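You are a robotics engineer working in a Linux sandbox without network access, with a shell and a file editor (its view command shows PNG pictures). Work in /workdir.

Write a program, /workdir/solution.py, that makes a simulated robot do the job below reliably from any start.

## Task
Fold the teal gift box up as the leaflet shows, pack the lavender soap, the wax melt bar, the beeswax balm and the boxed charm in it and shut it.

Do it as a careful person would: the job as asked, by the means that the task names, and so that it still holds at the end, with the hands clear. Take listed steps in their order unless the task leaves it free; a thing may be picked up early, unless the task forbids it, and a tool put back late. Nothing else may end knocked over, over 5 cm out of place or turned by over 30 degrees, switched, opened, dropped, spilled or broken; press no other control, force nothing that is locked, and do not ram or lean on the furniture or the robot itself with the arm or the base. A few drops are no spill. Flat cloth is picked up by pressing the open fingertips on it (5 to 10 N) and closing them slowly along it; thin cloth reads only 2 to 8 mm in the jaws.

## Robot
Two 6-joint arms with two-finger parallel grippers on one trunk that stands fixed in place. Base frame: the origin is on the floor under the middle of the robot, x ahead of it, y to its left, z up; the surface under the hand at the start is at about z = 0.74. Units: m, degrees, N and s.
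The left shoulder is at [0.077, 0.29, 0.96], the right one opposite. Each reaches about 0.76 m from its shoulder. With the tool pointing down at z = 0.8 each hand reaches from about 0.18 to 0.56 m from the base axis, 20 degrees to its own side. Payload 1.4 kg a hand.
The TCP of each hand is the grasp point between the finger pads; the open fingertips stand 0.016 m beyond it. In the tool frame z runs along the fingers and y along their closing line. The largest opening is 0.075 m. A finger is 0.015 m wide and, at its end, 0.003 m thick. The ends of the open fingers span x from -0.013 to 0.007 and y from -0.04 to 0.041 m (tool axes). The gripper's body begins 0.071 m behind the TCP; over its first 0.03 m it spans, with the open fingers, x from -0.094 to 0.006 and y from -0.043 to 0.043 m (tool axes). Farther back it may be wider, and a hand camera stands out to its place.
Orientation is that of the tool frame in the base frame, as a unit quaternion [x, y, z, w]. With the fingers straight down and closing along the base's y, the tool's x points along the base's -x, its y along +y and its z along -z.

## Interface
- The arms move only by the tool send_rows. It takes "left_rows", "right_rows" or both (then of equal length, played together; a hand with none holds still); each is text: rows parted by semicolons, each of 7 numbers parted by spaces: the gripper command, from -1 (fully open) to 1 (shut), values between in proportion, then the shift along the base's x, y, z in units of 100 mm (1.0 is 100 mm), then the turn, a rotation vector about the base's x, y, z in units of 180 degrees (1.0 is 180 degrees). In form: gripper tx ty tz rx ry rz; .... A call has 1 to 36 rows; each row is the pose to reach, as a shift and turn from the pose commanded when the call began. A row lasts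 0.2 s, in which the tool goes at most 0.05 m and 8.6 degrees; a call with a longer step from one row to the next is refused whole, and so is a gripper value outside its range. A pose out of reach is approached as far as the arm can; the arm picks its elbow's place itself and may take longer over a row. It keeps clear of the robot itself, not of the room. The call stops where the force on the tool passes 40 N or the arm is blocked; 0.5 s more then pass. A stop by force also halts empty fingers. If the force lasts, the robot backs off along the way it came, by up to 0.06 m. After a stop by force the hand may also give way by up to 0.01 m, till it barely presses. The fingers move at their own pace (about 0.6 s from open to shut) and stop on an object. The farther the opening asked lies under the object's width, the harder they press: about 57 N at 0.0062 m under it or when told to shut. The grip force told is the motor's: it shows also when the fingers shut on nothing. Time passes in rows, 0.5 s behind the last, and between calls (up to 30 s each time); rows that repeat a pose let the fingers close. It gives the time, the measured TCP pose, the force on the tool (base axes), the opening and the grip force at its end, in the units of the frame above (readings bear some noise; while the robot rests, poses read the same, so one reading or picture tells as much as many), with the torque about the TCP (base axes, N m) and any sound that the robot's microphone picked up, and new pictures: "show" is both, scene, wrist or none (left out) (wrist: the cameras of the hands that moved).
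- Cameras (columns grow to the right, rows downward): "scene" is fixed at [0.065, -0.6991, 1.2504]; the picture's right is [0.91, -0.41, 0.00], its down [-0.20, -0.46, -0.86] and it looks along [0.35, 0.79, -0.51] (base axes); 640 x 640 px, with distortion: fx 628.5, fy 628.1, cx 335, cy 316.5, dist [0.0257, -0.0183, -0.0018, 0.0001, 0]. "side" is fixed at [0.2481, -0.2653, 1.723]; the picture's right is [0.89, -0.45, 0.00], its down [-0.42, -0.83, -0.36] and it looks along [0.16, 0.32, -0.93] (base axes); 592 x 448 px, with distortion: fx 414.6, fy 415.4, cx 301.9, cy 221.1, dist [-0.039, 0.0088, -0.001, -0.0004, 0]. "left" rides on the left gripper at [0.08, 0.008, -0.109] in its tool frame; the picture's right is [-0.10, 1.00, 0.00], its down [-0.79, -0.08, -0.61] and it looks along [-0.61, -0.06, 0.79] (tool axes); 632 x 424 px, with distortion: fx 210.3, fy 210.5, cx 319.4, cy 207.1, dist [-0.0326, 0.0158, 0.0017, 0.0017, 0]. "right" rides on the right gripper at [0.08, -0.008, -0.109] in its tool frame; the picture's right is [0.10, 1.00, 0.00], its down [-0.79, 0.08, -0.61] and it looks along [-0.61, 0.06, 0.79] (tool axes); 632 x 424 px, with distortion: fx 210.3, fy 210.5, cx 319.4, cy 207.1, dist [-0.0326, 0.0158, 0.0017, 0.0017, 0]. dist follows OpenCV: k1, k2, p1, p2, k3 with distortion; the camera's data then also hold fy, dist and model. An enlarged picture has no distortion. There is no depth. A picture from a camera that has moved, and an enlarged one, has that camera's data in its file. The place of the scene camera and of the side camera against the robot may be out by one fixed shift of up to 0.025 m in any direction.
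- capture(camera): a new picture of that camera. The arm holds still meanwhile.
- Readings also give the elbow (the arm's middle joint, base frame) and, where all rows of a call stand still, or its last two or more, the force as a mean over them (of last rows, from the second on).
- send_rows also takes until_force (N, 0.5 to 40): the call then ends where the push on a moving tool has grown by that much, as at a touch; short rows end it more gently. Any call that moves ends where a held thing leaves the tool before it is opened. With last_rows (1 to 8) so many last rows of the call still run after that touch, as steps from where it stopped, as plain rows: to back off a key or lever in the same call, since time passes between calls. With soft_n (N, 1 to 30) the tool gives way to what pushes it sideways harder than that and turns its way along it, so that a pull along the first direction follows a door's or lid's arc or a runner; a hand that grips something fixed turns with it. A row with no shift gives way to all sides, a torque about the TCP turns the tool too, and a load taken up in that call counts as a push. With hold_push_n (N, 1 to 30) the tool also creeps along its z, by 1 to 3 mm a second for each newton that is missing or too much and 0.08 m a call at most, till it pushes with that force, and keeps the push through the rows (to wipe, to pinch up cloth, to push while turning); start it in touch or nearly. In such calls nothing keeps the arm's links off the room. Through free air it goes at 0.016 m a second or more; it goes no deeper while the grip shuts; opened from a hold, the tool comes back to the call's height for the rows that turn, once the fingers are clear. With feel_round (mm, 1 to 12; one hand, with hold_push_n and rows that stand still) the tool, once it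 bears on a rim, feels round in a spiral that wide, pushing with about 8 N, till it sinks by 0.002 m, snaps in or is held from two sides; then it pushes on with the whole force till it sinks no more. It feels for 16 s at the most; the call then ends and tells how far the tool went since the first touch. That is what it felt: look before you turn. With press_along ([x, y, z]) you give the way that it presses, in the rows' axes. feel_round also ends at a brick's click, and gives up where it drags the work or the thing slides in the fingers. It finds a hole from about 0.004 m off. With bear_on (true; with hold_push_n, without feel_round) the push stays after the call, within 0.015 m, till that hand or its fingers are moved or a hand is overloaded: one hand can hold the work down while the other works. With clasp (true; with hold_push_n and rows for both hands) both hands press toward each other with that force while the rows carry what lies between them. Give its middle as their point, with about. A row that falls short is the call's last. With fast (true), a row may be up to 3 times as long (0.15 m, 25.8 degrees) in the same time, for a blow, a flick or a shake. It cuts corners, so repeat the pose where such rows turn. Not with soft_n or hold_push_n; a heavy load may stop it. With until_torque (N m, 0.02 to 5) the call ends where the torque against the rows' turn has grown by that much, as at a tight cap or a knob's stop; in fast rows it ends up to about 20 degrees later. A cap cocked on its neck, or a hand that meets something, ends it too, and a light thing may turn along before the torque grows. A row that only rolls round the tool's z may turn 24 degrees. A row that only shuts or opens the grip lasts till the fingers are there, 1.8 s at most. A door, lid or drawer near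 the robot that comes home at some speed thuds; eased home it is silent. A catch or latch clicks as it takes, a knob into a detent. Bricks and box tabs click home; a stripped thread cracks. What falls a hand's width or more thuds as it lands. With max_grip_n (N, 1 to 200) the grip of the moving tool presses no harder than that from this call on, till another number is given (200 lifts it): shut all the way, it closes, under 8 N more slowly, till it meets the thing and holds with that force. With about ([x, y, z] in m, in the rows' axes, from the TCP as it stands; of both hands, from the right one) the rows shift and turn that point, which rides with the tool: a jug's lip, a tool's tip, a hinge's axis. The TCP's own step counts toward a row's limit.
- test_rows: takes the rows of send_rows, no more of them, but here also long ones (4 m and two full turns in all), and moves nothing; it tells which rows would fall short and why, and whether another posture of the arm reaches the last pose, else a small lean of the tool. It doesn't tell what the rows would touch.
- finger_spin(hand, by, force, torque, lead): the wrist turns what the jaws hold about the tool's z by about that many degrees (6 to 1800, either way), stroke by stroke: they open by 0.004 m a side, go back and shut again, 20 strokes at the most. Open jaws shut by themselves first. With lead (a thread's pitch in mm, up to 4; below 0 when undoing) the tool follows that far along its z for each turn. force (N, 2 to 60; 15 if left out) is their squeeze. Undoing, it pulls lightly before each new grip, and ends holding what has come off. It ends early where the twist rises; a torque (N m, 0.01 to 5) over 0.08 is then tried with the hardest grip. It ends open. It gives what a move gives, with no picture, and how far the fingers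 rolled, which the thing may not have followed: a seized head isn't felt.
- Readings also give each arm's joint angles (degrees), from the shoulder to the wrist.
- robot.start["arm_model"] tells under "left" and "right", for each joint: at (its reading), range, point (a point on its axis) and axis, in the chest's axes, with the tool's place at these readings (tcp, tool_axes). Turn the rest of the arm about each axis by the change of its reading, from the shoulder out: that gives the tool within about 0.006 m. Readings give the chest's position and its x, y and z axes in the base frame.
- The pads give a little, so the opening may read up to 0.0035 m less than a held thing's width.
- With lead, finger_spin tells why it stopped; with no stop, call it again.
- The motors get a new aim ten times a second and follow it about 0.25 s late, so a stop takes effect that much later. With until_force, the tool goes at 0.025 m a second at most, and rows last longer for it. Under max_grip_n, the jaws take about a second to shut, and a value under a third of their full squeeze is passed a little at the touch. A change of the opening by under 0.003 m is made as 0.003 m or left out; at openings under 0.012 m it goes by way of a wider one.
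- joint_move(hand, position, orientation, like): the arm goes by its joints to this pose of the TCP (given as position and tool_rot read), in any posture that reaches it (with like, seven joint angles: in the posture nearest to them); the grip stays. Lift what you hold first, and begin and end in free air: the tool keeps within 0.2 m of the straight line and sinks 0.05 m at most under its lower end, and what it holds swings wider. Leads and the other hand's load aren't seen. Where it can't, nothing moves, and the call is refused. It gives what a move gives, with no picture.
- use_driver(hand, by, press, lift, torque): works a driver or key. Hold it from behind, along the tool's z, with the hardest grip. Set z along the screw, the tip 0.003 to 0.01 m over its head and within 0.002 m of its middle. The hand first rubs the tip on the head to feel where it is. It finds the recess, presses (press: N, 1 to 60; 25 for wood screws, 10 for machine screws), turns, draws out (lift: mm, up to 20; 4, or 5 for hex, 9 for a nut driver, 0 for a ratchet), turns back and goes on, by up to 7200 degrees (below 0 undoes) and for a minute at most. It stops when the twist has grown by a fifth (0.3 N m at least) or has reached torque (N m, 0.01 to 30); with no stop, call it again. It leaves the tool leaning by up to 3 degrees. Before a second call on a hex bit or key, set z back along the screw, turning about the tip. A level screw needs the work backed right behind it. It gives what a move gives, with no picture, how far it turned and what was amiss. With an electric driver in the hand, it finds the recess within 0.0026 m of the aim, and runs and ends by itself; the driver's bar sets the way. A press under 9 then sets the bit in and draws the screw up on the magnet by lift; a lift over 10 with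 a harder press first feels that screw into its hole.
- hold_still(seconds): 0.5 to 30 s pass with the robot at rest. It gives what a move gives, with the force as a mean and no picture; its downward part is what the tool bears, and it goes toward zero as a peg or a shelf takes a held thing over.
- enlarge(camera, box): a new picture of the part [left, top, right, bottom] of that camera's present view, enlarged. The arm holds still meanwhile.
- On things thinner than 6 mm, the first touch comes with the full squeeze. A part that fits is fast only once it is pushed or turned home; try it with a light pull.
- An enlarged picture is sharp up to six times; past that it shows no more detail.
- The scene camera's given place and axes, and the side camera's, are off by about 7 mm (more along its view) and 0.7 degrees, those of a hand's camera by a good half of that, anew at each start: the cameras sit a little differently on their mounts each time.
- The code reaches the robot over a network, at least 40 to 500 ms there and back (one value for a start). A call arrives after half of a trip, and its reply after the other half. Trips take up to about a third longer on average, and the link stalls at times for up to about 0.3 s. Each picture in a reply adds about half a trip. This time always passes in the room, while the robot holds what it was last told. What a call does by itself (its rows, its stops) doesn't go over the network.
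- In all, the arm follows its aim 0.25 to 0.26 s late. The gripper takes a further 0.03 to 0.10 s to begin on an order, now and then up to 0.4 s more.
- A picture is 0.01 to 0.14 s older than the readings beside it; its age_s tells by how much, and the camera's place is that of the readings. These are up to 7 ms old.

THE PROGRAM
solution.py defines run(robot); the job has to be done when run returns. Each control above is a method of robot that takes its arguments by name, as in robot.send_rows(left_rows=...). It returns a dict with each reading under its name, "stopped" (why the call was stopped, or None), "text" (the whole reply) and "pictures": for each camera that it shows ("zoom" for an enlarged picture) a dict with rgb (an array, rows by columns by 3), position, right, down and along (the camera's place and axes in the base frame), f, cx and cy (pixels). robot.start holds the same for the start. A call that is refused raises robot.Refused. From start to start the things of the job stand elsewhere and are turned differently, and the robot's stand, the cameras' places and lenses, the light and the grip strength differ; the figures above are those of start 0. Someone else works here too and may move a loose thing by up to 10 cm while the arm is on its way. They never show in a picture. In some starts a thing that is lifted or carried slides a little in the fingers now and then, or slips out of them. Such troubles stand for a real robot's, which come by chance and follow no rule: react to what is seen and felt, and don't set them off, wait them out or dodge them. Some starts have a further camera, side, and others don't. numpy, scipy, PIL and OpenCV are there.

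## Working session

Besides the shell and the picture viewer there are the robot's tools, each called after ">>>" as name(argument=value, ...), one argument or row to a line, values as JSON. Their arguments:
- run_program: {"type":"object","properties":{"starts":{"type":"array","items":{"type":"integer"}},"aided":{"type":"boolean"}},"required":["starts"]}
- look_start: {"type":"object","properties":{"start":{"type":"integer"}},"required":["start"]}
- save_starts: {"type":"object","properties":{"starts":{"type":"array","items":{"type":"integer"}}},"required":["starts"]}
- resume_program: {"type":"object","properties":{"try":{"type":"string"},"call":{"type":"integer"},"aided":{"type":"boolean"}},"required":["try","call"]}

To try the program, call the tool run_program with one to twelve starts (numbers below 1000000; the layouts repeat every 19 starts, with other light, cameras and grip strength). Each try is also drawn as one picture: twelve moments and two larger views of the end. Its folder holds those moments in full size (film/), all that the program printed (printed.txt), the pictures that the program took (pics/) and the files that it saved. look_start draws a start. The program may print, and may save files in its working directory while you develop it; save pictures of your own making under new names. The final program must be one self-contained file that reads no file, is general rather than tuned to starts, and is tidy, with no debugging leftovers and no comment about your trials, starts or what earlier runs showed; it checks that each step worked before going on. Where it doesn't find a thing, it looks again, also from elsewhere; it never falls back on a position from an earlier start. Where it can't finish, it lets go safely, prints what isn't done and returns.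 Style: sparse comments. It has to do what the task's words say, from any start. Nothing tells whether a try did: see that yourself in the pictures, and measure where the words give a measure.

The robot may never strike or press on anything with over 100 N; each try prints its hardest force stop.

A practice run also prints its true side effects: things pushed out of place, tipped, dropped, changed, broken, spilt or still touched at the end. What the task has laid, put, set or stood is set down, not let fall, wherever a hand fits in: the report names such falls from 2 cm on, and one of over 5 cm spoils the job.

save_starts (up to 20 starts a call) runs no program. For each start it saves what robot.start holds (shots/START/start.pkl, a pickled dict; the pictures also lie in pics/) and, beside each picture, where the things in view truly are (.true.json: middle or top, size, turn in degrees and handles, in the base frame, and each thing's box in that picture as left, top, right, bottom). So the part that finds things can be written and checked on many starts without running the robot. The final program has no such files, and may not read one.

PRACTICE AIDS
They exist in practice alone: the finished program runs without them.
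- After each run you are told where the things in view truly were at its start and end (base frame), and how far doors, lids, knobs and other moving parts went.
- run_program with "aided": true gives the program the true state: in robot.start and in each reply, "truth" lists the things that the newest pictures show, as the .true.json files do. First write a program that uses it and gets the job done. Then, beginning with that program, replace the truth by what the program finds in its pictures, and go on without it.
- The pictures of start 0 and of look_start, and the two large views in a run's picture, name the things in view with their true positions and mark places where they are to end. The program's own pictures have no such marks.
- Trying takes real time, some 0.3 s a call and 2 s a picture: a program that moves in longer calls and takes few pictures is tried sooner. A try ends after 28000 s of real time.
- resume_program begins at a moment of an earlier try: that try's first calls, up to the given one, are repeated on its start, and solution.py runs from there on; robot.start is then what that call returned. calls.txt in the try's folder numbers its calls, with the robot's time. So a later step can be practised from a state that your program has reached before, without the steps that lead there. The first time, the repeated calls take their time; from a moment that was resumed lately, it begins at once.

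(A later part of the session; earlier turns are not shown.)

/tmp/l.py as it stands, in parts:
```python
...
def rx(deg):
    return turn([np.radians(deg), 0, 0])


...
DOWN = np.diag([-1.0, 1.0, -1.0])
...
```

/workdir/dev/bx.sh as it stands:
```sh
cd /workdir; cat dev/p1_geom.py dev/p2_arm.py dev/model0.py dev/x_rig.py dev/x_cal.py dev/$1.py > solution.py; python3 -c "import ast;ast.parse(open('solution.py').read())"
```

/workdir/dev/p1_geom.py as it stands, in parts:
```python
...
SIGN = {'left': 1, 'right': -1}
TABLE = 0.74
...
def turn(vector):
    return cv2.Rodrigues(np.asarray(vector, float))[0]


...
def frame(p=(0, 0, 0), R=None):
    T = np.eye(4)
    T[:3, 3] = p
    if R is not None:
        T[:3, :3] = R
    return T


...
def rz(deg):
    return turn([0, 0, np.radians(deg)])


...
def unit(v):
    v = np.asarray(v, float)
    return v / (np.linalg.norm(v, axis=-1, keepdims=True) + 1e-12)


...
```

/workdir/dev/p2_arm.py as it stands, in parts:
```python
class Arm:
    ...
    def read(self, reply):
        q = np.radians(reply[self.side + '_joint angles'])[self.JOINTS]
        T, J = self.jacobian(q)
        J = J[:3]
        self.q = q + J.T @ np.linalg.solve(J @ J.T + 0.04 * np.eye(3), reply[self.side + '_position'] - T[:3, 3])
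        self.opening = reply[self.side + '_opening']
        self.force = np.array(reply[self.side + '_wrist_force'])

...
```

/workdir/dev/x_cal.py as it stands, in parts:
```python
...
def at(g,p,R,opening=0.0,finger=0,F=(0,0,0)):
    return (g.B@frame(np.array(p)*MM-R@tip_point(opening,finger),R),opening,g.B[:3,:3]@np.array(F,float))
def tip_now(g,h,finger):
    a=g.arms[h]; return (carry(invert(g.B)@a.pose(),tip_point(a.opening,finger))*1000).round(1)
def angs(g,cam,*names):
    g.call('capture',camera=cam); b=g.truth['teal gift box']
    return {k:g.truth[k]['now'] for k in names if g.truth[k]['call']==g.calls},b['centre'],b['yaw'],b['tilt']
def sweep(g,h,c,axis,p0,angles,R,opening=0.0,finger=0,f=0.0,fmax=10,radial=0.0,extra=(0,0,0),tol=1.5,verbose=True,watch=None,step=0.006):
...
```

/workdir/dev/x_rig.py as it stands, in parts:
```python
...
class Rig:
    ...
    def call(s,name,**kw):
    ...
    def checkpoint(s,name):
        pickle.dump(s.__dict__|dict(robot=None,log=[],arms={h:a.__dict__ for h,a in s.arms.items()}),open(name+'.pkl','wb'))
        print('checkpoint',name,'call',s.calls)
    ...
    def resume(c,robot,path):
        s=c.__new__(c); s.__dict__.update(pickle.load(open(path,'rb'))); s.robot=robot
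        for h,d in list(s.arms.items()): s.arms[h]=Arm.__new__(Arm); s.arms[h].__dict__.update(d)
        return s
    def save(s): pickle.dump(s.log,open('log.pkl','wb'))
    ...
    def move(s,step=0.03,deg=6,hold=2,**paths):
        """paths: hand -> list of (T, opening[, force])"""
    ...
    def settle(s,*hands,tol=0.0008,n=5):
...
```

>>> resume_program(
  try="007_start6",
  call=17,
  aided=true,
)

```text
start 6: the program ran to its end; ended at 72 s after 43 calls; force stops 0; side effects: gw box is still touched; gw box right side is still touched; picture: runs/015_start6/film.png
truly, at the start (base frame, m): teal gift box middle [0.386, -0.015, 0.741], turned -100.0 degrees; lavender soap middle [0.34, 0.211, 0.749], turned -44.0 degrees; teal gift box inside top [0.388, -0.015, 0.743], turned -100.0 degrees; wax melt bar middle [0.445, 0.23, 0.748], turned -3.0 degrees; beeswax balm middle [0.358, -0.214, 0.749], turned -13.0 degrees; boxed charm middle [0.567, -0.224, 0.748], turned -34.0 degrees; teal gift box right front ear middle [0.267, -0.11, 0.741], turned to -0.0 degrees (shut 90.0, open 0.0); teal gift box left front ear middle [0.305, 0.115, 0.741], turned to -0.0 degrees (shut 90.0, open 0.0); teal gift box right side middle [0.367, -0.127, 0.741], turned to 0.0 degrees (shut 90.0, open 0.0); teal gift box left side middle [0.406, 0.098, 0.741], turned to 0.0 degrees (shut 90.0, open 0.0); teal gift box front wall middle [0.288, 0.002, 0.741], turned to -0.0 degrees (shut 90.0, open 0.0); teal gift box wall top middle [0.263, 0.006, 0.741], turned to -0.0 degrees (shut 90.0, open 0.0); teal gift box inner wall middle [0.238, 0.011, 0.741], turned to -0.0 degrees (shut 90.0, open 0.0); teal gift box right back ear middle [0.464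, -0.144, 0.741], turned to 0.0 degrees (shut 90.0, open 0.0); teal gift box left back ear middle [0.503, 0.081, 0.741], turned to 0.0 degrees (shut 90.0, open 0.0); teal gift box back wall middle [0.484, -0.032, 0.741], turned to -0.0 degrees (shut 90.0, open 0.0)
truly, at the end (base frame, m): teal gift box middle [0.386, -0.015, 0.741], turned -100.0 degrees; lavender soap middle [0.34, 0.211, 0.749], turned -44.0 degrees; teal gift box inside top [0.388, -0.015, 0.743], turned -100.0 degrees; wax melt bar middle [0.445, 0.23, 0.748], turned -3.0 degrees; beeswax balm middle [0.358, -0.214, 0.749], turned -13.0 degrees; boxed charm middle [0.567, -0.224, 0.748], turned -34.0 degrees; teal gift box right side middle [0.369, -0.117, 0.761], turned to 58.2 degrees (shut 90.0, open 0.0); teal gift box left side middle [0.406, 0.097, 0.741], turned to 0.0 degrees (shut 90.0, open 0.0); teal gift box back wall middle [0.484, -0.032, 0.741], turned to 0.0 degrees (shut 90.0, open 0.0); teal gift box front wall middle [0.289, 0.002, 0.741], turned to -0.0 degrees (shut 90.0, open 0.0); teal gift box right back ear middle [0.466, -0.134, 0.761], turned to 0.0 degrees (shut 90.0, open 0.0); teal gift box right front ear middle [0.268, -0.099, 0.761], turned to 0.0 degrees (shut 90.0, open 0.0); teal gift box wall top middle [0.263, 0.006, 0.742], turned to -0.0 degrees (shut 90.0, open 0.0); teal gift box left back ear middle [0.503, 0.08, 0.742], turned to 0.0 degrees (shut 90.0, open 0.0); teal gift box left front ear middle [0.306, 0.115, 0.742], turned to 0.0 degrees (shut 90.0, open 0.0); teal gift box inner wall middle [0.238, 0.011, 0.742], turned to -0.0 degrees (shut 90.0, open 0.0)
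truly, parts that move: teal gift box right front ear turns from 90 (shut) to 0 (open) degrees: -0 at the start, -0 to -0 on the way, 0 at the end; teal gift box left front ear turns from 90 (shut) to 0 (open) degrees: -0 at the start, -0 to -0 on the way, 0 at the end; teal gift box right side turns from 90 (shut) to 0 (open) degrees: 0 at the start, 0 to 97.8 on the way, 58.2 at the end; teal gift box left side turns from 90 (shut) to 0 (open) degrees: 0 at the start, 0 to 0 on the way, 0 at the end; teal gift box front wall turns from 90 (shut) to 0 (open) degrees: -0 at the start, -0 to -0 on the way, -0 at the end; teal gift box wall top turns from 90 (shut) to 0 (open) degrees: -0 at the start, -0 to -0 on the way, -0 at the end; teal gift box inner wall turns from 90 (shut) to 0 (open) degrees: -0 at the start, -0 to -0 on the way, -0 at the end; teal gift box right back ear turns from 90 (shut) to 0 (open) degrees: 0 at the start, 0 to 0 on the way, 0 at the end
26 edge [  -1.5 -133.2    1.3]
27   cmd 5 is 3.2 r 46.2 f 1.5 [  -1.3 -133.3    3.9] [ 3.1 -6.5 -1.1] 
28   cmd 10 is 6.7 r 46.2 f 1.9 [  -1.5 -133.1    6.7] [ 3.  -6.2 -2.8] 
29   cmd 15 is 9.8 r 46.2 f 2.7 [  -1.4 -132.7    9.2] [ 3.  -7.4 -2.6] 
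30   cmd 20 is 14.9 r 46.4 f 3.7 [  -1.8 -132.    13.2] [ 3.6 -7.4 -3.4] 
31   cmd 25 is 18.6 r 46.4 f 4.6 [  -1.8 -131.2   16.1] [ 2.9 -7.8 -3.1] 
32   cmd 29 is 102.8 r 42.6 f 5.5 [  6.2 -77.8  42.8] [ 1.7  1.2 -1.3] 
({'right side': 2.3}, [0.386, -0.015, 0.741], -100.0, 0)
free ({'right side': 2.3}, [0.386, -0.015, 0.741], -100.0, 0)
36 under [   0.7 -134.5    2.3]
37   cmd 10 is 10.3 r 40.4 f 3 [   1.1 -134.3    9.5] [-1.2 -2.4 -4.5] ({'right side': 11.5}, [0.386, -0.015, 0.741], -100.0, 0)
39   cmd 20 is 15.8 r 40.4 f 3.0 [   1.  -133.4   13.3] [-0.  -4.5 -3.6] ({'right side': 16.2}, [0.386, -0.015, 0.741], -100.0, 0)
41   cmd 30 is 21.5 r 40.2 f 3.5 [   0.9 -131.9   17. ] [ 0.4 -4.7 -5.4] ({'right side': 22.0}, [0.386, -0.015, 0.741], -100.0, 0)
43   cmd 40 is 33.8 r 40.1 f 4.5 [   0.7 -127.8   24.6] [-1.5 -4.4 -4.4] ({'right side': 33.2}, [0.386, -0.015, 0.741], -100.0, 0)
45   cmd 50 is 49.9 r 39.9 f 5.1 [   0.2 -120.2   32.8] [-0.6 -6.1 -2.4] ({'right side': 48.9}, [0.386, -0.015, 0.741], -100.0, 0)
47   cmd 60 is 59.5 r 39.4 f 5.2 [   0.2 -114.5   36.3] [ 1.  -5.8 -2.2] ({'right side': 58.1}, [0.386, -0.015, 0.741], -100.0, 0)
49   cmd 70 is 73.4 r 39.6 f 5.2 [   0.1 -105.8   40.3] [-0.1 -4.4 -1.6] ({'right side': 71.4}, [0.386, -0.015, 0.741], -100.0, 0)
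51   cmd 80 is 78.3 r 39.3 f 4.8 [  -0.2 -102.5   40.8] [-2.3 -5.9  0.5] ({'right side': 75.9}, [0.386, -0.015, 0.741], -100.0, 0)
53   cmd 90 is 88.9 r 37.8 f 5.0 [ -0.5 -95.2  40.1] [-1.6 -5.3  2.8] ({'right side': 86.8}, [0.386, -0.015, 0.741], -100.0, 0)
55   cmd 100 is 97.1 r 36.4 f 5.2 [ -0.5 -90.   38.4] [-2.6 -4.6  4. ] ({'right side': 95.3}, [0.386, -0.015, 0.741], -100.0, 0)
57   cmd 100 is 100.3 r 36.3 f 5.6 [ -0.6 -88.   38. ] [-2.4 -5.1  3.3] ({'right side': 97.8}, [0.386, -0.015, 0.741], -100.0, 0)
free ({'right side': 58.2}, [0.386, -0.015, 0.741], -100.0, 0)
checkpoint s1 call 60
```

```bash
cd /workdir; cat > dev/e6.py <<'EOF'

def run(robot):
    g=Rig.resume(robot,'/workdir/runs/015_start6/s1.pkl'); h='right'; s=-1; name='right side'
    P=lambda y,z,F=(0,0,0),t=12,op=0.04:at(g,[0,s*y,z],rx(-s*t)@DOWN,op,s,F)
    try:
        g.move(step=0.006,**{h:[P(135,20,t=35,op=0.075),P(135,20,t=35,op=0)]}); print('free',angs(g,h,name))
        for top in (110,125,140,155):
            a0=50; p0=np.array([0,s*(91.5+36*np.cos(np.radians(a0))),36*np.sin(np.radians(a0))])
            g.move(step=0.01,**{h:[P(abs(p0[1]),p0[2],t=35,op=0)]})
            sweep(g,h,[0,s*91.5,0],[s,0,0],p0,[0,30,top-a0-15,top-a0],rx(-s*35)@DOWN,0,s,f=4,fmax=9,radial=1,verbose=False)
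            print(top,tip_now(g,h,s),g.arms[h].force,angs(g,h,name))
            g.move(step=0.01,**{h:[P(91.5+38*np.cos(np.radians(a)),38*np.sin(np.radians(a)),t=35,op=0) for a in range(top,30,-10)]}); print('free',angs(g,h,name))
        g.call('hold_still',seconds=30); print('later',angs(g,h,name))
    finally: g.save()
EOF
sh dev/bx.sh e6
```

```text
(no output)
```

>>> resume_program(
  try="015_start6",
  call=60,
  aided=true,
)

```text
start 6: the program crashed; ended at 82 s after 6 calls; force stops 0; side effects: gw box is still touched; picture: runs/016_start6/film.png
truly, at the start (base frame, m): teal gift box middle [0.386, -0.015, 0.741], turned -100.0 degrees; lavender soap middle [0.34, 0.211, 0.749], turned -44.0 degrees; teal gift box inside top [0.388, -0.015, 0.743], turned -100.0 degrees; wax melt bar middle [0.445, 0.23, 0.748], turned -3.0 degrees; beeswax balm middle [0.358, -0.214, 0.749], turned -13.0 degrees; boxed charm middle [0.567, -0.224, 0.748], turned -34.0 degrees; teal gift box right front ear middle [0.267, -0.11, 0.741], turned to -0.0 degrees (shut 90.0, open 0.0); teal gift box left front ear middle [0.305, 0.115, 0.741], turned to -0.0 degrees (shut 90.0, open 0.0); teal gift box right side middle [0.367, -0.127, 0.741], turned to 0.0 degrees (shut 90.0, open 0.0); teal gift box left side middle [0.406, 0.098, 0.741], turned to 0.0 degrees (shut 90.0, open 0.0); teal gift box front wall middle [0.288, 0.002, 0.741], turned to -0.0 degrees (shut 90.0, open 0.0); teal gift box wall top middle [0.263, 0.006, 0.741], turned to -0.0 degrees (shut 90.0, open 0.0); teal gift box inner wall middle [0.238, 0.011, 0.741], turned to -0.0 degrees (shut 90.0, open 0.0); teal gift box right back ear middle [0.464, -0.144, 0.741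], turned to 0.0 degrees (shut 90.0, open 0.0); teal gift box left back ear middle [0.503, 0.081, 0.741], turned to 0.0 degrees (shut 90.0, open 0.0); teal gift box back wall middle [0.484, -0.032, 0.741], turned to -0.0 degrees (shut 90.0, open 0.0)
truly, at the end (base frame, m): teal gift box middle [0.386, -0.015, 0.741], turned -100.0 degrees; lavender soap middle [0.34, 0.211, 0.749], turned -44.0 degrees; teal gift box inside top [0.388, -0.015, 0.743], turned -100.0 degrees; wax melt bar middle [0.445, 0.23, 0.748], turned -3.0 degrees; beeswax balm middle [0.358, -0.214, 0.749], turned -13.0 degrees; boxed charm middle [0.567, -0.224, 0.748], turned -34.0 degrees; teal gift box right side middle [0.368, -0.119, 0.76], turned to 53.0 degrees (shut 90.0, open 0.0); teal gift box left side middle [0.406, 0.097, 0.742], turned to 0.0 degrees (shut 90.0, open 0.0); teal gift box back wall middle [0.484, -0.032, 0.742], turned to 0.0 degrees (shut 90.0, open 0.0); teal gift box front wall middle [0.289, 0.002, 0.741], turned to -0.0 degrees (shut 90.0, open 0.0); teal gift box right back ear middle [0.466, -0.136, 0.759], turned to 0.0 degrees (shut 90.0, open 0.0); teal gift box right front ear middle [0.268, -0.101, 0.759], turned to 0.0 degrees (shut 90.0, open 0.0); teal gift box wall top middle [0.263, 0.006, 0.741], turned to -0.0 degrees (shut 90.0, open 0.0); teal gift box left back ear middle [0.503, 0.08, 0.742], turned to 0.0 degrees (shut 90.0, open 0.0); teal gift box left front ear middle [0.306, 0.115, 0.742], turned to -0.0 degrees (shut 90.0, open 0.0); teal gift box inner wall middle [0.238, 0.011, 0.741], turned to -0.0 degrees (shut 90.0, open 0.0)
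truly, parts that move: teal gift box right front ear turns from 90 (shut) to 0 (open) degrees: -0 at the start, -0 to -0 on the way, 0 at the end; teal gift box left front ear turns from 90 (shut) to 0 (open) degrees: -0 at the start, -0 to -0 on the way, -0 at the end; teal gift box right side turns from 90 (shut) to 0 (open) degrees: 0 at the start, 0 to 97.8 on the way, 53 at the end; teal gift box left side turns from 90 (shut) to 0 (open) degrees: 0 at the start, 0 to 0 on the way, 0 at the end; teal gift box front wall turns from 90 (shut) to 0 (open) degrees: -0 at the start, -0 to -0 on the way, -0 at the end; teal gift box wall top turns from 90 (shut) to 0 (open) degrees: -0 at the start, -0 to -0 on the way, -0 at the end; teal gift box inner wall turns from 90 (shut) to 0 (open) degrees: -0 at the start, -0 to -0 on the way, -0 at the end; teal gift box right back ear turns from 90 (shut) to 0 (open) degrees: 0 at the start, 0 to 0 on the way, 0 at the end
free ({'right side': 38.4}, [0.386, -0.015, 0.741], -100.0, 0)
! 66 stopped in row 2 (right hand): the held thing left the tool; the commanded pose is now the measured one ['stopped in row 2 (right hand): the held thing left the tool; the commanded pose is now the measured one']
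Traceback (most recent call last):
  File "solution.py", line 428, in run
    sweep(g,h,[0,s*91.5,0],[s,0,0],p0,[0,30,top-a0-15,top-a0],rx(-s*35)@DOWN,0,s,f=4,fmax=9,radial=1,verbose=False)
    ~~~~~^^^^^^^^^^^^^^^^^^^^^^^^^^^^^^^^^^^^^^^^^^^^^^^^^^^^^^^^^^^^^^^^^^^^^^^^^^^^^^^^^^^^^^^^^^^^^^^^^^^^^^^^^^
  File "solution.py", line 412, in sweep
    g.move(step=step,hold=0,**{h:pts}); last=a
    ~~~~~~^^^^^^^^^^^^^^^^^^^^^^^^^^^^
  File "solution.py", line 317, in move
    s.send(orders,grips)
    ~~~~~~^^^^^^^^^^^^^^
  File "solution.py", line 296, in send
    if r['stopped']: raise Fail(r['stopped'])
                     ^^^^^^^^^^^^^^^^^^^^^^^^
<run_path>.Fail: stopped in row 2 (right hand): the held thing left the tool; the commanded pose is now the measured one
```

```bash
cd /workdir; cat > dev/e6.py <<'EOF'

def run(robot):
    g=Rig.resume(robot,'/workdir/runs/015_start6/s1.pkl'); h='right'; s=-1; name='right side'
    P=lambda y,z,F=(0,0,0),t=12,op=0.075:at(g,[0,s*y,z],rx(-s*t)@DOWN,op,s,F)
    try:
        g.move(step=0.01,**{h:[P(145,30,t=35),P(160,70,t=35)]}); print('free',angs(g,h,name))
        g.move(step=0.02,**{h:[P(160,70,t=35,op=0),P(145,20,t=35,op=0)]}); print('free',angs(g,h,name))
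        for top,wait in ((100,0),(100,20),(115,0),(130,0),(145,0),(160,0)):
            a0=40; p0=np.array([0,s*(91.5+36*np.cos(np.radians(a0))),36*np.sin(np.radians(a0))])
            g.move(step=0.01,**{h:[P(abs(p0[1]),p0[2],t=35,op=0)]})
            sweep(g,h,[0,s*91.5,0],[s,0,0],p0,[0,30,top-a0-15,top-a0],lambda a:rx(-s*(35-a*0.15))@DOWN,0,s,f=4,fmax=9,radial=1,verbose=False)
            if wait: g.call('hold_still',seconds=wait)
            print(top,tip_now(g,h,s),g.arms[h].force,angs(g,h,name))
            g.move(step=0.01,**{h:[P(91.5+38*np.cos(np.radians(a)),38*np.sin(np.radians(a)),t=35-0.15*(a-a0),op=0) for a in range(top,25,-10)]}); print('free',angs(g,h,name))
        g.call('hold_still',seconds=30); print('later',angs(g,h,name))
    finally: g.save()
EOF
sh dev/bx.sh e6
```

```text
(no output)
```

>>> resume_program(
  try="015_start6",
  call=60,
  aided=true,
)

```text
start 6: the program ran to its end; ended at 199 s after 66 calls; force stops 0; side effects: gw box is still touched; picture: runs/017_start6/film.png
truly, at the start (base frame, m): teal gift box middle [0.386, -0.015, 0.741], turned -100.0 degrees; lavender soap middle [0.34, 0.211, 0.749], turned -44.0 degrees; teal gift box inside top [0.388, -0.015, 0.743], turned -100.0 degrees; wax melt bar middle [0.445, 0.23, 0.748], turned -3.0 degrees; beeswax balm middle [0.358, -0.214, 0.749], turned -13.0 degrees; boxed charm middle [0.567, -0.224, 0.748], turned -34.0 degrees; teal gift box right front ear middle [0.267, -0.11, 0.741], turned to -0.0 degrees (shut 90.0, open 0.0); teal gift box left front ear middle [0.305, 0.115, 0.741], turned to -0.0 degrees (shut 90.0, open 0.0); teal gift box right side middle [0.367, -0.127, 0.741], turned to 0.0 degrees (shut 90.0, open 0.0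); teal gift box left side middle [0.406, 0.098, 0.741], turned to 0.0 degrees (shut 90.0, open 0.0); teal gift box front wall middle [0.288, 0.002, 0.741], turned to -0.0 degrees (shut 90.0, open 0.0); teal gift box wall top middle [0.263, 0.006, 0.741], turned to -0.0 degrees (shut 90.0, open 0.0); teal gift box inner wall middle [0.238, 0.011, 0.741], turned to -0.0 degrees (shut 90.0, open 0.0); teal gift box right back ear middle [0.464, -0.144, 0.741], turned to 0.0 degrees (shut 90.0, open 0.0); teal gift box left back ear middle [0.503, 0.081, 0.741], turned to 0.0 degrees (shut 90.0, open 0.0); teal gift box back wall middle [0.484, -0.032, 0.741], turned to -0.0 degrees (shut 90.0, open 0.0)
truly, at the end (base frame, m): teal gift box middle [0.387, -0.017, 0.741], turned -100.0 degrees; lavender soap middle [0.34, 0.211, 0.749], turned -44.0 degrees; teal gift box inside top [0.388, -0.017, 0.743], turned -100.0 degrees; wax melt bar middle [0.445, 0.23, 0.748], turned -3.0 degrees; beeswax balm middle [0.358, -0.214, 0.749], turned -13.0 degrees; boxed charm middle [0.567, -0.224, 0.748], turned -34.0 degrees; teal gift box right side middle [0.37, -0.108, 0.764], turned to 87.4 degrees (shut 90.0, open 0.0); teal gift box left side middle [0.407, 0.096, 0.742], turned to 0.0 degrees (shut 90.0, open 0.0); teal gift box back wall middle [0.484, -0.034, 0.741], turned to 0.0 degrees (shut 90.0, open 0.0); teal gift box front wall middle [0.289, 0.001, 0.741], turned to -0.0 degrees (shut 90.0, open 0.0); teal gift box right front ear middle [0.27, -0.097, 0.764], turned to -15.8 degrees (shut 90.0, open 0.0); teal gift box right back ear middle [0.465, -0.132, 0.764], turned to -15.8 degrees (shut 90.0, open 0.0); teal gift box wall top middle [0.264, 0.006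, 0.742], turned to -0.0 degrees (shut 90.0, open 0.0); teal gift box left back ear middle [0.504, 0.078, 0.742], turned to 0.0 degrees (shut 90.0, open 0.0); teal gift box left front ear middle [0.307, 0.114, 0.742], turned to -0.0 degrees (shut 90.0, open 0.0); teal gift box inner wall middle [0.239, 0.01, 0.742], turned to -0.0 degrees (shut 90.0, open 0.0)
truly, parts that move: teal gift box right front ear turns from 90 (shut) to 0 (open) degrees: -0 at the start, -33.6 to -0 on the way, -15.8 at the end; teal gift box left front ear turns from 90 (shut) to 0 (open) degrees: -0 at the start, -0 to -0 on the way, -0 at the end; teal gift box right side turns from 90 (shut) to 0 (open) degrees: 0 at the start, 0 to 148.3 on the way, 87.4 at the end; teal gift box left side turns from 90 (shut) to 0 (open) degrees: 0 at the start, 0 to 0 on the way, 0 at the end; teal gift box front wall turns from 90 (shut) to 0 (open) degrees: -0 at the start, -0 to -0 on the way, -0 at the end; teal gift box wall top turns from 90 (shut) to 0 (open) degrees: -0 at the start, -0 to -0 on the way, -0 at the end; teal gift box inner wall turns from 90 (shut) to 0 (open) degrees: -0 at the start, -0 to -0 on the way, -0 at the end; teal gift box right back ear turns from 90 (shut) to 0 (open) degrees: 0 at the start, -33.5 to 0 on the way, -15.8 at the end
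free ({'right side': 51.0}, [0.386, -0.015, 0.741], -100.0, 0)
free ({'right side': 51.0}, [0.386, -0.015, 0.741], -100.0, 0)
100 [ -0.4 -86.5  33.3] [-3.5 -4.5  2. ] ({'right side': 103.8}, [0.386, -0.015, 0.741], -100.0, 0)
free ({'right side': 56.0}, [0.386, -0.015, 0.741], -100.0, 0)
100 [  0.8 -85.7  33.9] [-0.6 -4.3  2. ] ({'right side': 105.8}, [0.387, -0.015, 0.741], -100.0, 0)
free ({'right side': 62.0}, [0.387, -0.016, 0.741], -100.0, 0)
115 [ -0.2 -79.4  28.9] [-2.  -4.8  2.1] ({'right side': 119.0}, [0.387, -0.016, 0.741], -100.0, 0)
free ({'right side': 67.8}, [0.387, -0.016, 0.741], -100.0, 0)
130 [ -0.8 -74.3  22.7] [-3.4 -5.9  4.1] ({'right side': 134.7}, [0.387, -0.016, 0.741], -100.0, 0)
free ({'right side': 77.8}, [0.387, -0.016, 0.741], -100.0, 0)
145 [ -1.1 -70.7  20.4] [-2.5 -8.2  9. ] ({'right side': 142.1}, [0.387, -0.016, 0.741], -100.0, 0)
free ({'right side': 83.2}, [0.387, -0.016, 0.741], -100.0, 0)
160 [ -1.3 -68.1  18.4] [-3.3 -9.5 13.1] ({'right side': 148.3}, [0.387, -0.016, 0.741], -100.0, 0)
free ({'right side': 87.4}, [0.387, -0.016, 0.741], -100.0, 0)
later ({'right side': 87.4}, [0.387, -0.017, 0.741], -100.0, 0)
```

```bash
cd /workdir; cat > dev/e6.py <<'EOF'

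def run(robot):
    import time
    g=Rig.resume(robot,'/workdir/runs/015_start6/s1.pkl'); h='right'; s=-1; name='right side'
    P=lambda y,z,F=(0,0,0),t=12,op=0.075:at(g,[0,s*y,z],rx(-s*t)@DOWN,op,s,F)
    try:
        g.move(step=0.01,**{h:[P(145,30,t=35),P(160,70,t=35)]})
        g.move(step=0.02,**{h:[P(160,70,t=35,op=0),P(145,20,t=35,op=0)]})
        for top,wait in ((110,0),(110,0),(110,10),(110,30),(110,60),(110,120)):
            a0=40; p0=np.array([0,s*(91.5+36*np.cos(np.radians(a0))),36*np.sin(np.radians(a0))])
            g.move(step=0.01,**{h:[P(abs(p0[1]),p0[2],t=35,op=0)]})
            sweep(g,h,[0,s*91.5,0],[s,0,0],p0,[0,30,top-a0-15,top-a0],lambda a:rx(-s*(35-a*0.15))@DOWN,0,s,f=4,fmax=9,radial=1,verbose=False)
            t=time.time()
            for k in range(0,wait,30): g.call('hold_still',seconds=min(30,wait))
            print(top,wait,round(time.time()-t,1),tip_now(g,h,s),g.arms[h].force,angs(g,h,name))
            g.move(step=0.01,**{h:[P(91.5+38*np.cos(np.radians(a)),38*np.sin(np.radians(a)),t=35-0.15*(a-a0),op=0) for a in range(top,25,-10)]}); print('free',angs(g,h,name))
        g.call('hold_still',seconds=30); print('later',angs(g,h,name))
    finally: g.save()
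EOF
sh dev/bx.sh e6
```

```text
(no output)
```

>>> resume_program(
  try="015_start6",
  call=60,
  aided=true,
)

```text
start 6: the program ran to its end; ended at 394 s after 65 calls; force stops 0; side effects: gw box is still touched; picture: runs/018_start6/film.png
truly, at the start (base frame, m): teal gift box middle [0.386, -0.015, 0.741], turned -100.0 degrees; lavender soap middle [0.34, 0.211, 0.749], turned -44.0 degrees; teal gift box inside top [0.388, -0.015, 0.743], turned -100.0 degrees; wax melt bar middle [0.445, 0.23, 0.748], turned -3.0 degrees; beeswax balm middle [0.358, -0.214, 0.749], turned -13.0 degrees; boxed charm middle [0.567, -0.224, 0.748], turned -34.0 degrees; teal gift box right front ear middle [0.267, -0.11, 0.741], turned to -0.0 degrees (shut 90.0, open 0.0); teal gift box left front ear middle [0.305, 0.115, 0.741], turned to -0.0 degrees (shut 90.0, open 0.0); teal gift box right side middle [0.367, -0.127, 0.741], turned to 0.0 degrees (shut 90.0, open 0.0); teal gift box left side middle [0.406, 0.098, 0.741], turned to 0.0 degrees (shut 90.0, open 0.0); teal gift box front wall middle [0.288, 0.002, 0.741], turned to -0.0 degrees (shut 90.0, open 0.0); teal gift box wall top middle [0.263, 0.006, 0.741], turned to -0.0 degrees (shut 90.0, open 0.0); teal gift box inner wall middle [0.238, 0.011, 0.741], turned to -0.0 degrees (shut 90.0, open 0.0); teal gift box right back ear middle [0.464, -0.144, 0.741], turned to 0.0 degrees (shut 90.0, open 0.0); teal gift box left back ear middle [0.503, 0.081, 0.741], turned to 0.0 degrees (shut 90.0, open 0.0); teal gift box back wall middle [0.484, -0.032, 0.741], turned to -0.0 degrees (shut 90.0, open 0.0)
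truly, at the end (base frame, m): teal gift box middle [0.387, -0.018, 0.741], turned -101.0 degrees; lavender soap middle [0.34, 0.211, 0.749], turned -44.0 degrees; teal gift box inside top [0.389, -0.018, 0.743], turned -101.0 degrees; wax melt bar middle [0.445, 0.23, 0.748], turned -3.0 degrees; beeswax balm middle [0.358, -0.214, 0.749], turned -13.0 degrees; boxed charm middle [0.567, -0.224, 0.748], turned -34.0 degrees; teal gift box right side middle [0.369, -0.114, 0.763], turned to 72.5 degrees (shut 90.0, open 0.0); teal gift box left side middle [0.408, 0.095, 0.741], turned to 0.0 degrees (shut 90.0, open 0.0); teal gift box back wall middle [0.485, -0.036, 0.741], turned to 0.0 degrees (shut 90.0, open 0.0); teal gift box front wall middle [0.29, 0.0, 0.741], turned to -0.0 degrees (shut 90.0, open 0.0); teal gift box right front ear middle [0.269, -0.096, 0.763], turned to 0.0 degrees (shut 90.0, open 0.0); teal gift box right back ear middle [0.466, -0.132, 0.763], turned to 0.0 degrees (shut 90.0, open 0.0); teal gift box wall top middle [0.264, 0.005, 0.742], turned to -0.0 degrees (shut 90.0, open 0.0); teal gift box left back ear middle [0.505, 0.076, 0.741], turned to 0.0 degrees (shut 90.0, open 0.0); teal gift box left front ear middle [0.308, 0.113, 0.742], turned to -0.0 degrees (shut 90.0, open 0.0); teal gift box inner wall middle [0.239, 0.01, 0.742], turned to -0.0 degrees (shut 90.0, open 0.0)
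truly, parts that move: teal gift box right front ear turns from 90 (shut) to 0 (open) degrees: -0 at the start, -0 to -0 on the way, 0 at the end; teal gift box left front ear turns from 90 (shut) to 0 (open) degrees: -0 at the start, -0 to -0 on the way, -0 at the end; teal gift box right side turns from 90 (shut) to 0 (open) degrees: 0 at the start, 0 to 122.6 on the way, 72.5 at the end; teal gift box left side turns from 90 (shut) to 0 (open) degrees: 0 at the start, 0 to 0 on the way, 0 at the end; teal gift box front wall turns from 90 (shut) to 0 (open) degrees: -0 at the start, -0 to -0 on the way, -0 at the end; teal gift box wall top turns from 90 (shut) to 0 (open) degrees: -0 at the start, -0 to -0 on the way, -0 at the end; teal gift box inner wall turns from 90 (shut) to 0 (open) degrees: -0 at the start, -0 to -0 on the way, -0 at the end; teal gift box right back ear turns from 90 (shut) to 0 (open) degrees: 0 at the start, 0 to 0 on the way, 0 at the end
110 0 0.0 [ -0.2 -80.7  31.3] [-3.3 -5.4  2.2] ({'right side': 114.9}, [0.386, -0.015, 0.741], -100.0, 0)
free ({'right side': 60.1}, [0.386, -0.015, 0.741], -100.0, 0)
110 0 0.0 [  1.  -80.6  32.8] [-2.8 -4.4  2.2] ({'right side': 114.4}, [0.386, -0.015, 0.741], -100.0, 0)
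free ({'right side': 63.3}, [0.386, -0.015, 0.741], -100.0, 0)
110 10 22.5 [  1.9 -79.8  31.4] [-3.2 -4.2  1.7] ({'right side': 116.5}, [0.387, -0.016, 0.741], -100.0, 0)
free ({'right side': 68.5}, [0.387, -0.016, 0.741], -100.0, 0)
110 30 61.7 [  1.7 -80.2  31.6] [-0.5 -2.8  2.4] ({'right side': 116.9}, [0.387, -0.016, 0.741], -100.0, 0)
free ({'right side': 68.9}, [0.387, -0.016, 0.741], -100.0, 0)
110 60 132.1 [  0.5 -79.3  30.7] [-0.6 -3.2  2.1] ({'right side': 119.5}, [0.387, -0.016, 0.741], -100.0, 0)
free ({'right side': 70.6}, [0.387, -0.016, 0.741], -100.0, 0)
110 120 251.9 [  1.3 -78.4  30.4] [-0.3 -3.9  2.3] ({'right side': 122.6}, [0.387, -0.017, 0.741], -100.0, 0)
free ({'right side': 72.5}, [0.387, -0.017, 0.741], -100.0, 0)
later ({'right side': 72.5}, [0.387, -0.018, 0.741], -101.0, 0)
```

```bash
cd /workdir; cat > dev/x_fold.py <<'EOF'

def arc(g,c,axis,p0,steps,R,opening=0.0,finger=0,extra=(0,0,0)):
    c=np.array(c,float); axis=unit(axis); p0=np.array(p0,float); c=c+axis*((p0-c)@axis); r0=p0-c; out=[]
    for a,f,radial in steps:
        r=turn(axis*np.radians(a))@r0; n=unit(r)
        out.append(at(g,c+r,R(a) if callable(R) else R,opening,finger,f*np.cross(axis,n)-radial*n+extra))
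    return out
def other(h): return 'left' if h=='right' else 'right'
def pin_pose(g,o,p,z,F=(0,0,0),t=25): return at(g,[p[0],p[1],z],rx(-SIGN[o]*t)@DOWN,F=F)
def pin(g,o,p,force=22,t=25):
    g.move(step=0.008,**{o:[pin_pose(g,o,p,3,t=t),pin_pose(g,o,p,3,(0,0,-force),t)]},hold=0)
def refresh(g):
    b=g.truth['teal gift box']; g.B=frame([*b['centre'][:2],TABLE],rz(b['yaw']+90))
def side(g,h):
    s=SIGN[h]; o=other(h); name=h+' side'; op=0.05
    P=lambda y,z,F=(0,0,0),t=12:at(g,[0,s*y,z],rx(-s*t)@DOWN,op,s,F)
    g.move(hold=0,**{h:[P(148,60),P(146,10)],o:[pin_pose(g,o,[0,-s*15],60),pin_pose(g,o,[0,-s*15],10)]}); g.settle(h,n=2)
    pin(g,o,[0,-s*15])
    g.move(step=0.005,hold=0,**{h:[P(142,0),P(142,0,(0,0,-2)),P(137,0,(0,-s*3,-2)),P(137,0,(0,-s*11,-2))]})
    p0=tip_now(g,h,s); print(g.calls,'edge',p0)
    g.move(step=0.02,hold=1,**{h:arc(g,[0,s*(abs(p0[1])-46),p0[2]],[s,0,0],p0,[(5,2,11),(11,4,11),(17,5.2,11),(23,5.5,10),(29,5.5,9),(31,5,7)],lambda a:rx(-s*(12+a*0.5))@DOWN,op,s)})
    p=tip_now(g,h,s); print(g.calls,'lifted',p)
    g.move(step=0.01,hold=0,**{h:[P(abs(p[1])+3,p[2]-3,t=26),P(146,8,t=35),P(143,1,t=35)]}); print('free',angs(g,h,name))
    g.move(step=0.005,hold=0,**{h:[P(143,0,(0,0,-1),t=35),P(131,0,(0,-s*4,0),t=35)]})
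    p0=tip_now(g,h,s); print(g.calls,'under',p0)
    g.move(step=0.02,hold=0,**{h:arc(g,[0,s*(abs(p0[1])-39),p0[2]],[s,0,0],p0,[(a,5,3) for a in range(10,101,10)],rx(-s*35)@DOWN,op,s)}); print(tip_now(g,h,s))
    p0=np.array([0,s*89.5,38]); c=[0,s*89.5,1.4]
    sweep(g,h,c,[s,0,0],p0,[10,25,38],rx(-s*35)@DOWN,op,s,f=5,fmax=9,radial=1,step=0.02)
    g.call('hold_still',seconds=4); print(angs(g,h,name))
    g.move(step=0.02,hold=0,**{h:arc(g,c,[s,0,0],p0,[(20,2,0),(0,0,0),(-20,0,0)],rx(-s*35)@DOWN,op,s)+[P(125,45,t=35),P(130,75,t=25)]}); print('free',angs(g,h,name))
def ear(g,h,e):
    s=SIGN[h]; name=f"{h} {'back' if e>0 else 'front'} ear"; a=np.radians(g.truth[h+' side']['now'])
    up=np.array([0,s*np.cos(a),np.sin(a)]); c=np.array([e*73.2,s*91.5,1.4])+30*up; axis=-e*s*up; R=rx(-s*15)@DOWN
    p0=c+[e*36,0,0]; start=c+turn(axis*np.radians(-25))@(p0-c)
    g.move(hold=0,**{h:[at(g,start+[0,0,35],R),at(g,start,R)]})
    g.move(step=0.02,hold=0,**{h:arc(g,c,axis,p0,[(-10,0,0)]+[(a,1.5,0) for a in range(5,111,15)],R)}); print(tip_now(g,h,0))
    sweep(g,h,c,axis,p0,[110,138],R,f=2,fmax=5,step=0.02)
    g.call('hold_still',seconds=4); print(angs(g,h,name,h+' side'))
    w=arc(g,c,axis,p0,[(a,0,0) for a in (120,100,80,65)],R); p=c+turn(axis*np.radians(65))@(p0-c)
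    g.move(step=0.02,hold=0,**{h:w+[at(g,p+[0,0,35],R)]}); print('free',angs(g,h,name,h+' side'))
def unpin(g,o,z=65,t=25):
    p=tip_now(g,o,0); g.move(step=0.02,hold=0,**{o:[pin_pose(g,o,p,3,t=t),pin_pose(g,o,p,z,t=t)]})
EOF
cat > dev/bx.sh <<'EOF'
cd /workdir; cat dev/p1_geom.py dev/p2_arm.py dev/model0.py dev/x_rig.py dev/x_cal.py dev/x_fold.py dev/$1.py > solution.py; python3 -c "import ast;ast.parse(open('solution.py').read())"
EOF
cat > dev/e7.py <<'EOF'

def run(robot):
    g=Rig.resume(robot,'/workdir/runs/007_start6/cal.pkl')
    try:
        side(g,'right'); unpin(g,'left'); side(g,'left'); g.checkpoint('sides')
        ear(g,'left',-1); ear(g,'left',1); unpin(g,'right')
        g.move(hold=0,left=[pin_pose(g,'left',[0,15],65),pin_pose(g,'left',[0,15],10)],right=[at(g,[0,-120,70],rx(15)@DOWN)]*2); pin(g,'left',[0,15])
        ear(g,'right',1); ear(g,'right',-1); g.checkpoint('ears')
    finally: g.save()
EOF
sh dev/bx.sh e7
```

```text
(no output)
```

>>> resume_program(
  try="007_start6",
  call=17,
  aided=true,
)

```text
start 6: the program ran to its end; ended at 146 s after 65 calls; force stops 0; side effects: gw box is still touched; picture: runs/019_start6/film.png
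truly, at the start (base frame, m): teal gift box middle [0.386, -0.015, 0.741], turned -100.0 degrees; lavender soap middle [0.34, 0.211, 0.749], turned -44.0 degrees; teal gift box inside top [0.388, -0.015, 0.743], turned -100.0 degrees; wax melt bar middle [0.445, 0.23, 0.748], turned -3.0 degrees; beeswax balm middle [0.358, -0.214, 0.749], turned -13.0 degrees; boxed charm middle [0.567, -0.224, 0.748], turned -34.0 degrees; teal gift box right front ear middle [0.267, -0.11, 0.741], turned to -0.0 degrees (shut 90.0, open 0.0); teal gift box left front ear middle [0.305, 0.115, 0.741], turned to -0.0 degrees (shut 90.0, open 0.0); teal gift box right side middle [0.367, -0.127, 0.741], turned to 0.0 degrees (shut 90.0, open 0.0); teal gift box left side middle [0.406, 0.098, 0.741], turned to 0.0 degrees (shut 90.0, open 0.0); teal gift box front wall middle [0.288, 0.002, 0.741], turned to -0.0 degrees (shut 90.0, open 0.0); teal gift box wall top middle [0.263, 0.006, 0.741], turned to -0.0 degrees (shut 90.0, open 0.0); teal gift box inner wall middle [0.238, 0.011, 0.741], turned to -0.0 degrees (shut 90.0, open 0.0); teal gift box right back ear middle [0.464, -0.144, 0.741], turned to 0.0 degrees (shut 90.0, open 0.0); teal gift box left back ear middle [0.503, 0.081, 0.741], turned to 0.0 degrees (shut 90.0, open 0.0); teal gift box back wall middle [0.484, -0.032, 0.741], turned to -0.0 degrees (shut 90.0, open 0.0)
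truly, at the end (base frame, m): teal gift box middle [0.396, -0.024, 0.741], turned -99.0 degrees; lavender soap middle [0.34, 0.211, 0.749], turned -44.0 degrees; teal gift box inside top [0.397, -0.025, 0.743], turned -99.0 degrees; wax melt bar middle [0.445, 0.23, 0.748], turned -3.0 degrees; beeswax balm middle [0.358, -0.214, 0.749], turned -13.0 degrees; boxed charm middle [0.567, -0.224, 0.748], turned -34.0 degrees; teal gift box front wall middle [0.298, -0.008, 0.742], turned to 0.0 degrees (shut 90.0, open 0.0); teal gift box left side middle [0.414, 0.088, 0.742], turned to 0.0 degrees (shut 90.0, open 0.0); teal gift box right front ear middle [0.277, -0.12, 0.742], turned to -0.0 degrees (shut 90.0, open 0.0); teal gift box wall top middle [0.272, -0.004, 0.742], turned to -0.0 degrees (shut 90.0, open 0.0); teal gift box left front ear middle [0.314, 0.105, 0.742], turned to 0.0 degrees (shut 90.0, open 0.0); teal gift box back wall middle [0.494, -0.041, 0.741], turned to 0.0 degrees (shut 90.0, open 0.0); teal gift box inner wall middle [0.247, 0.0, 0.742], turned to -0.0 degrees (shut 90.0, open 0.0); teal gift box right side middle [0.377, -0.137, 0.742], turned to 0.0 degrees (shut 90.0, open 0.0); teal gift box left back ear middle [0.512, 0.072, 0.742], turned to 0.0 degrees (shut 90.0, open 0.0); teal gift box right back ear middle [0.474, -0.153, 0.742], turned to 0.0 degrees (shut 90.0, open 0.0)
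truly, parts that move: teal gift box right front ear turns from 90 (shut) to 0 (open) degrees: -0 at the start, -0 to -0 on the way, -0 at the end; teal gift box left front ear turns from 90 (shut) to 0 (open) degrees: -0 at the start, -0 to -0 on the way, 0 at the end; teal gift box right side turns from 90 (shut) to 0 (open) degrees: 0 at the start, 0 to 2.2 on the way, 0 at the end; teal gift box left side turns from 90 (shut) to 0 (open) degrees: 0 at the start, 0 to 0.9 on the way, 0 at the end; teal gift box front wall turns from 90 (shut) to 0 (open) degrees: -0 at the start, -0 to -0 on the way, 0 at the end; teal gift box wall top turns from 90 (shut) to 0 (open) degrees: -0 at the start, -0 to -0 on the way, -0 at the end; teal gift box inner wall turns from 90 (shut) to 0 (open) degrees: -0 at the start, -0 to -0 on the way, -0 at the end; teal gift box right back ear turns from 90 (shut) to 0 (open) degrees: 0 at the start, 0 to 0 on the way, 0 at the end
22 edge [  -2.3 -133.7    1.3]
23 lifted [  7.7 -91.8  43.1]
free ({'right side': 0.0}, [0.386, -0.015, 0.741], -100.0, 0)
26 under [   0.  -134.4    2.5]
[ -2.5 -79.9  37.7]
28   cmd 25 is 37.1 r 40.6 f 5 [ -2.  -65.   33.8] [-1.5 -1.8  1.3] 
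29   cmd 38 is 40.3 r 31.4 f 1.1 [ -0.1 -69.2  25.3] [-1.6 -1.2  0.7] 
({'right side': 2.2}, [0.386, -0.015, 0.741], -100.0, 0)
free ({'right side': 2.2}, [0.386, -0.015, 0.741], -100.0, 0)
39 edge [  0.1 133.5   2.4]
40 lifted [-2.5 94.6 35.8]
free ({'left side': 0.2}, [0.386, -0.015, 0.741], -100.0, 0)
43 under [ -2.5 133.4   3.4]
[-5.3 74.9 38.4]
45   cmd 25 is 41.2 r 38.0 f 5 [-6.1 64.5 30. ] [-5.1  0.7  0.3] 
46   cmd 38 is 41.8 r 31.2 f 1.5 [-1.5 68.7 24.7] [-4.   1.9  0.5] 
({'left side': 0.9}, [0.386, -0.015, 0.741], -100.0, 0)
free ({'left side': 0.9}, [0.386, -0.015, 0.741], -100.0, 0)
checkpoint sides call 50
[-49.6 119.7  34.7]
53   cmd 138 is 147.2 r 40.7 f 2 [-39.  119.7  23.9] [-4.2  0.1  0. ] 
({'left front ear': -0.0, 'left side': 0.0}, [0.387, -0.015, 0.741], -100.0, 0)
free ({'left front ear': -0.0, 'left side': 0.0}, [0.387, -0.015, 0.741], -100.0, 0)
[ 50.9 122.2  33.3]
60   cmd 138 is 145.3 r 43.1 f 2 [ 37.8 122.1  25.9] [ 3.2 -0.2  0. ] 
({'left back ear': 0.0, 'left side': 0.0}, [0.387, -0.015, 0.741], -100.0, 0)
free ({'left back ear': 0.0, 'left side': 0.0}, [0.387, -0.015, 0.741], -100.0, 0)
[  46.1 -124.2   32.6]
70   cmd 138 is 155.6 r 44.0 f 2 [  33.1 -124.5   20.9] [ 3.   1.1 -1.4] 
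({'right back ear': 0.0, 'right side': 0.0}, [0.396, -0.024, 0.741], -99.0, 0)
free ({'right back ear': 0.0, 'right side': 0.0}, [0.396, -0.024, 0.741], -99.0, 0)
! 75 None ["right hand out of reach, approached as far as the arm can: row 9 (row 9: the arm would meet the robot's body; short by 0.017 m and 0.0 degrees)"]
[ -50.7 -119.4   49.1]
77   cmd 138 is 133.3 r 51.0 f 2 [ -38.2 -121.    38.5] [-3.  -0.6  0.7] 
78   cmd 138 is 136.9 r 54.4 f 2.5 [ -33.5 -120.8   38.6] [-2.2 -1.2  0.2] 
({'right front ear': -0.0, 'right side': 0.0}, [0.396, -0.024, 0.741], -99.0, 0)
free ({'right front ear': -0.0, 'right side': 0.0}, [0.396, -0.024, 0.741], -99.0, 0)
checkpoint ears call 82
```

```bash
cd /workdir; cat > dev/e8.py <<'EOF'

def run(robot):
    g=Rig.resume(robot,'/workdir/runs/007_start6/cal.pkl'); h='right'; s=-1; o='left'; name='right side'
    try:
        g.move(hold=0,**{h:[at(g,[0,-148,40],rx(12)@DOWN,0.075,s)]*2,o:[pin_pose(g,o,[0,-s*15],60),pin_pose(g,o,[0,-s*15],10)]})
        pin(g,o,[0,-s*15],28); g.checkpoint('pinned')
        for t,op,N,step in ((12,.075,11,.02),(12,.05,11,.02),(12,.05,16,.02),(12,.05,11,.002),(5,.075,11,.02),(20,.075,11,.02),(5,.075,16,.02)):
            P=lambda y,z,F=(0,0,0):at(g,[0,s*y,z],rx(-s*t)@DOWN,op,s,F)
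            g.move(step=0.01,hold=0,**{h:[P(146,10)]})
            g.move(step=0.005,hold=0,**{h:[P(142,0),P(142,0,(0,0,-2)),P(137,0,(0,-s*3,-2)),P(137,0,(0,-s*N,-2))]})
            p0=tip_now(g,h,s); print('==',t,op,N,step,'edge',p0,(g.B[:3,:3].T@g.arms[h].force).round(1))
            g.move(step=step,hold=0,**{h:arc(g,[0,s*(abs(p0[1])-46),p0[2]],[s,0,0],p0,[(4,1,N),(9,3,N)],rx(-s*t)@DOWN,op,s)})
            for k in range(2):
                a=angs(g,h,name); p=tip_now(g,h,s); print(p,(g.B[:3,:3].T@g.arms[h].force).round(1),a[0],a[1],'slip',round(p[2]-p0[2]-45.8*np.sin(np.radians(a[0][name])),1))
                if k==0 and a[0][name]>3: g.call('hold_still',seconds=3)
                else: break
            g.move(step=0.02,hold=0,**{h:[P(abs(p[1]),p[2]+1),P(146,10)]})
    finally: g.save()
EOF
sh dev/bx.sh e8
```

```text
(no output)
```

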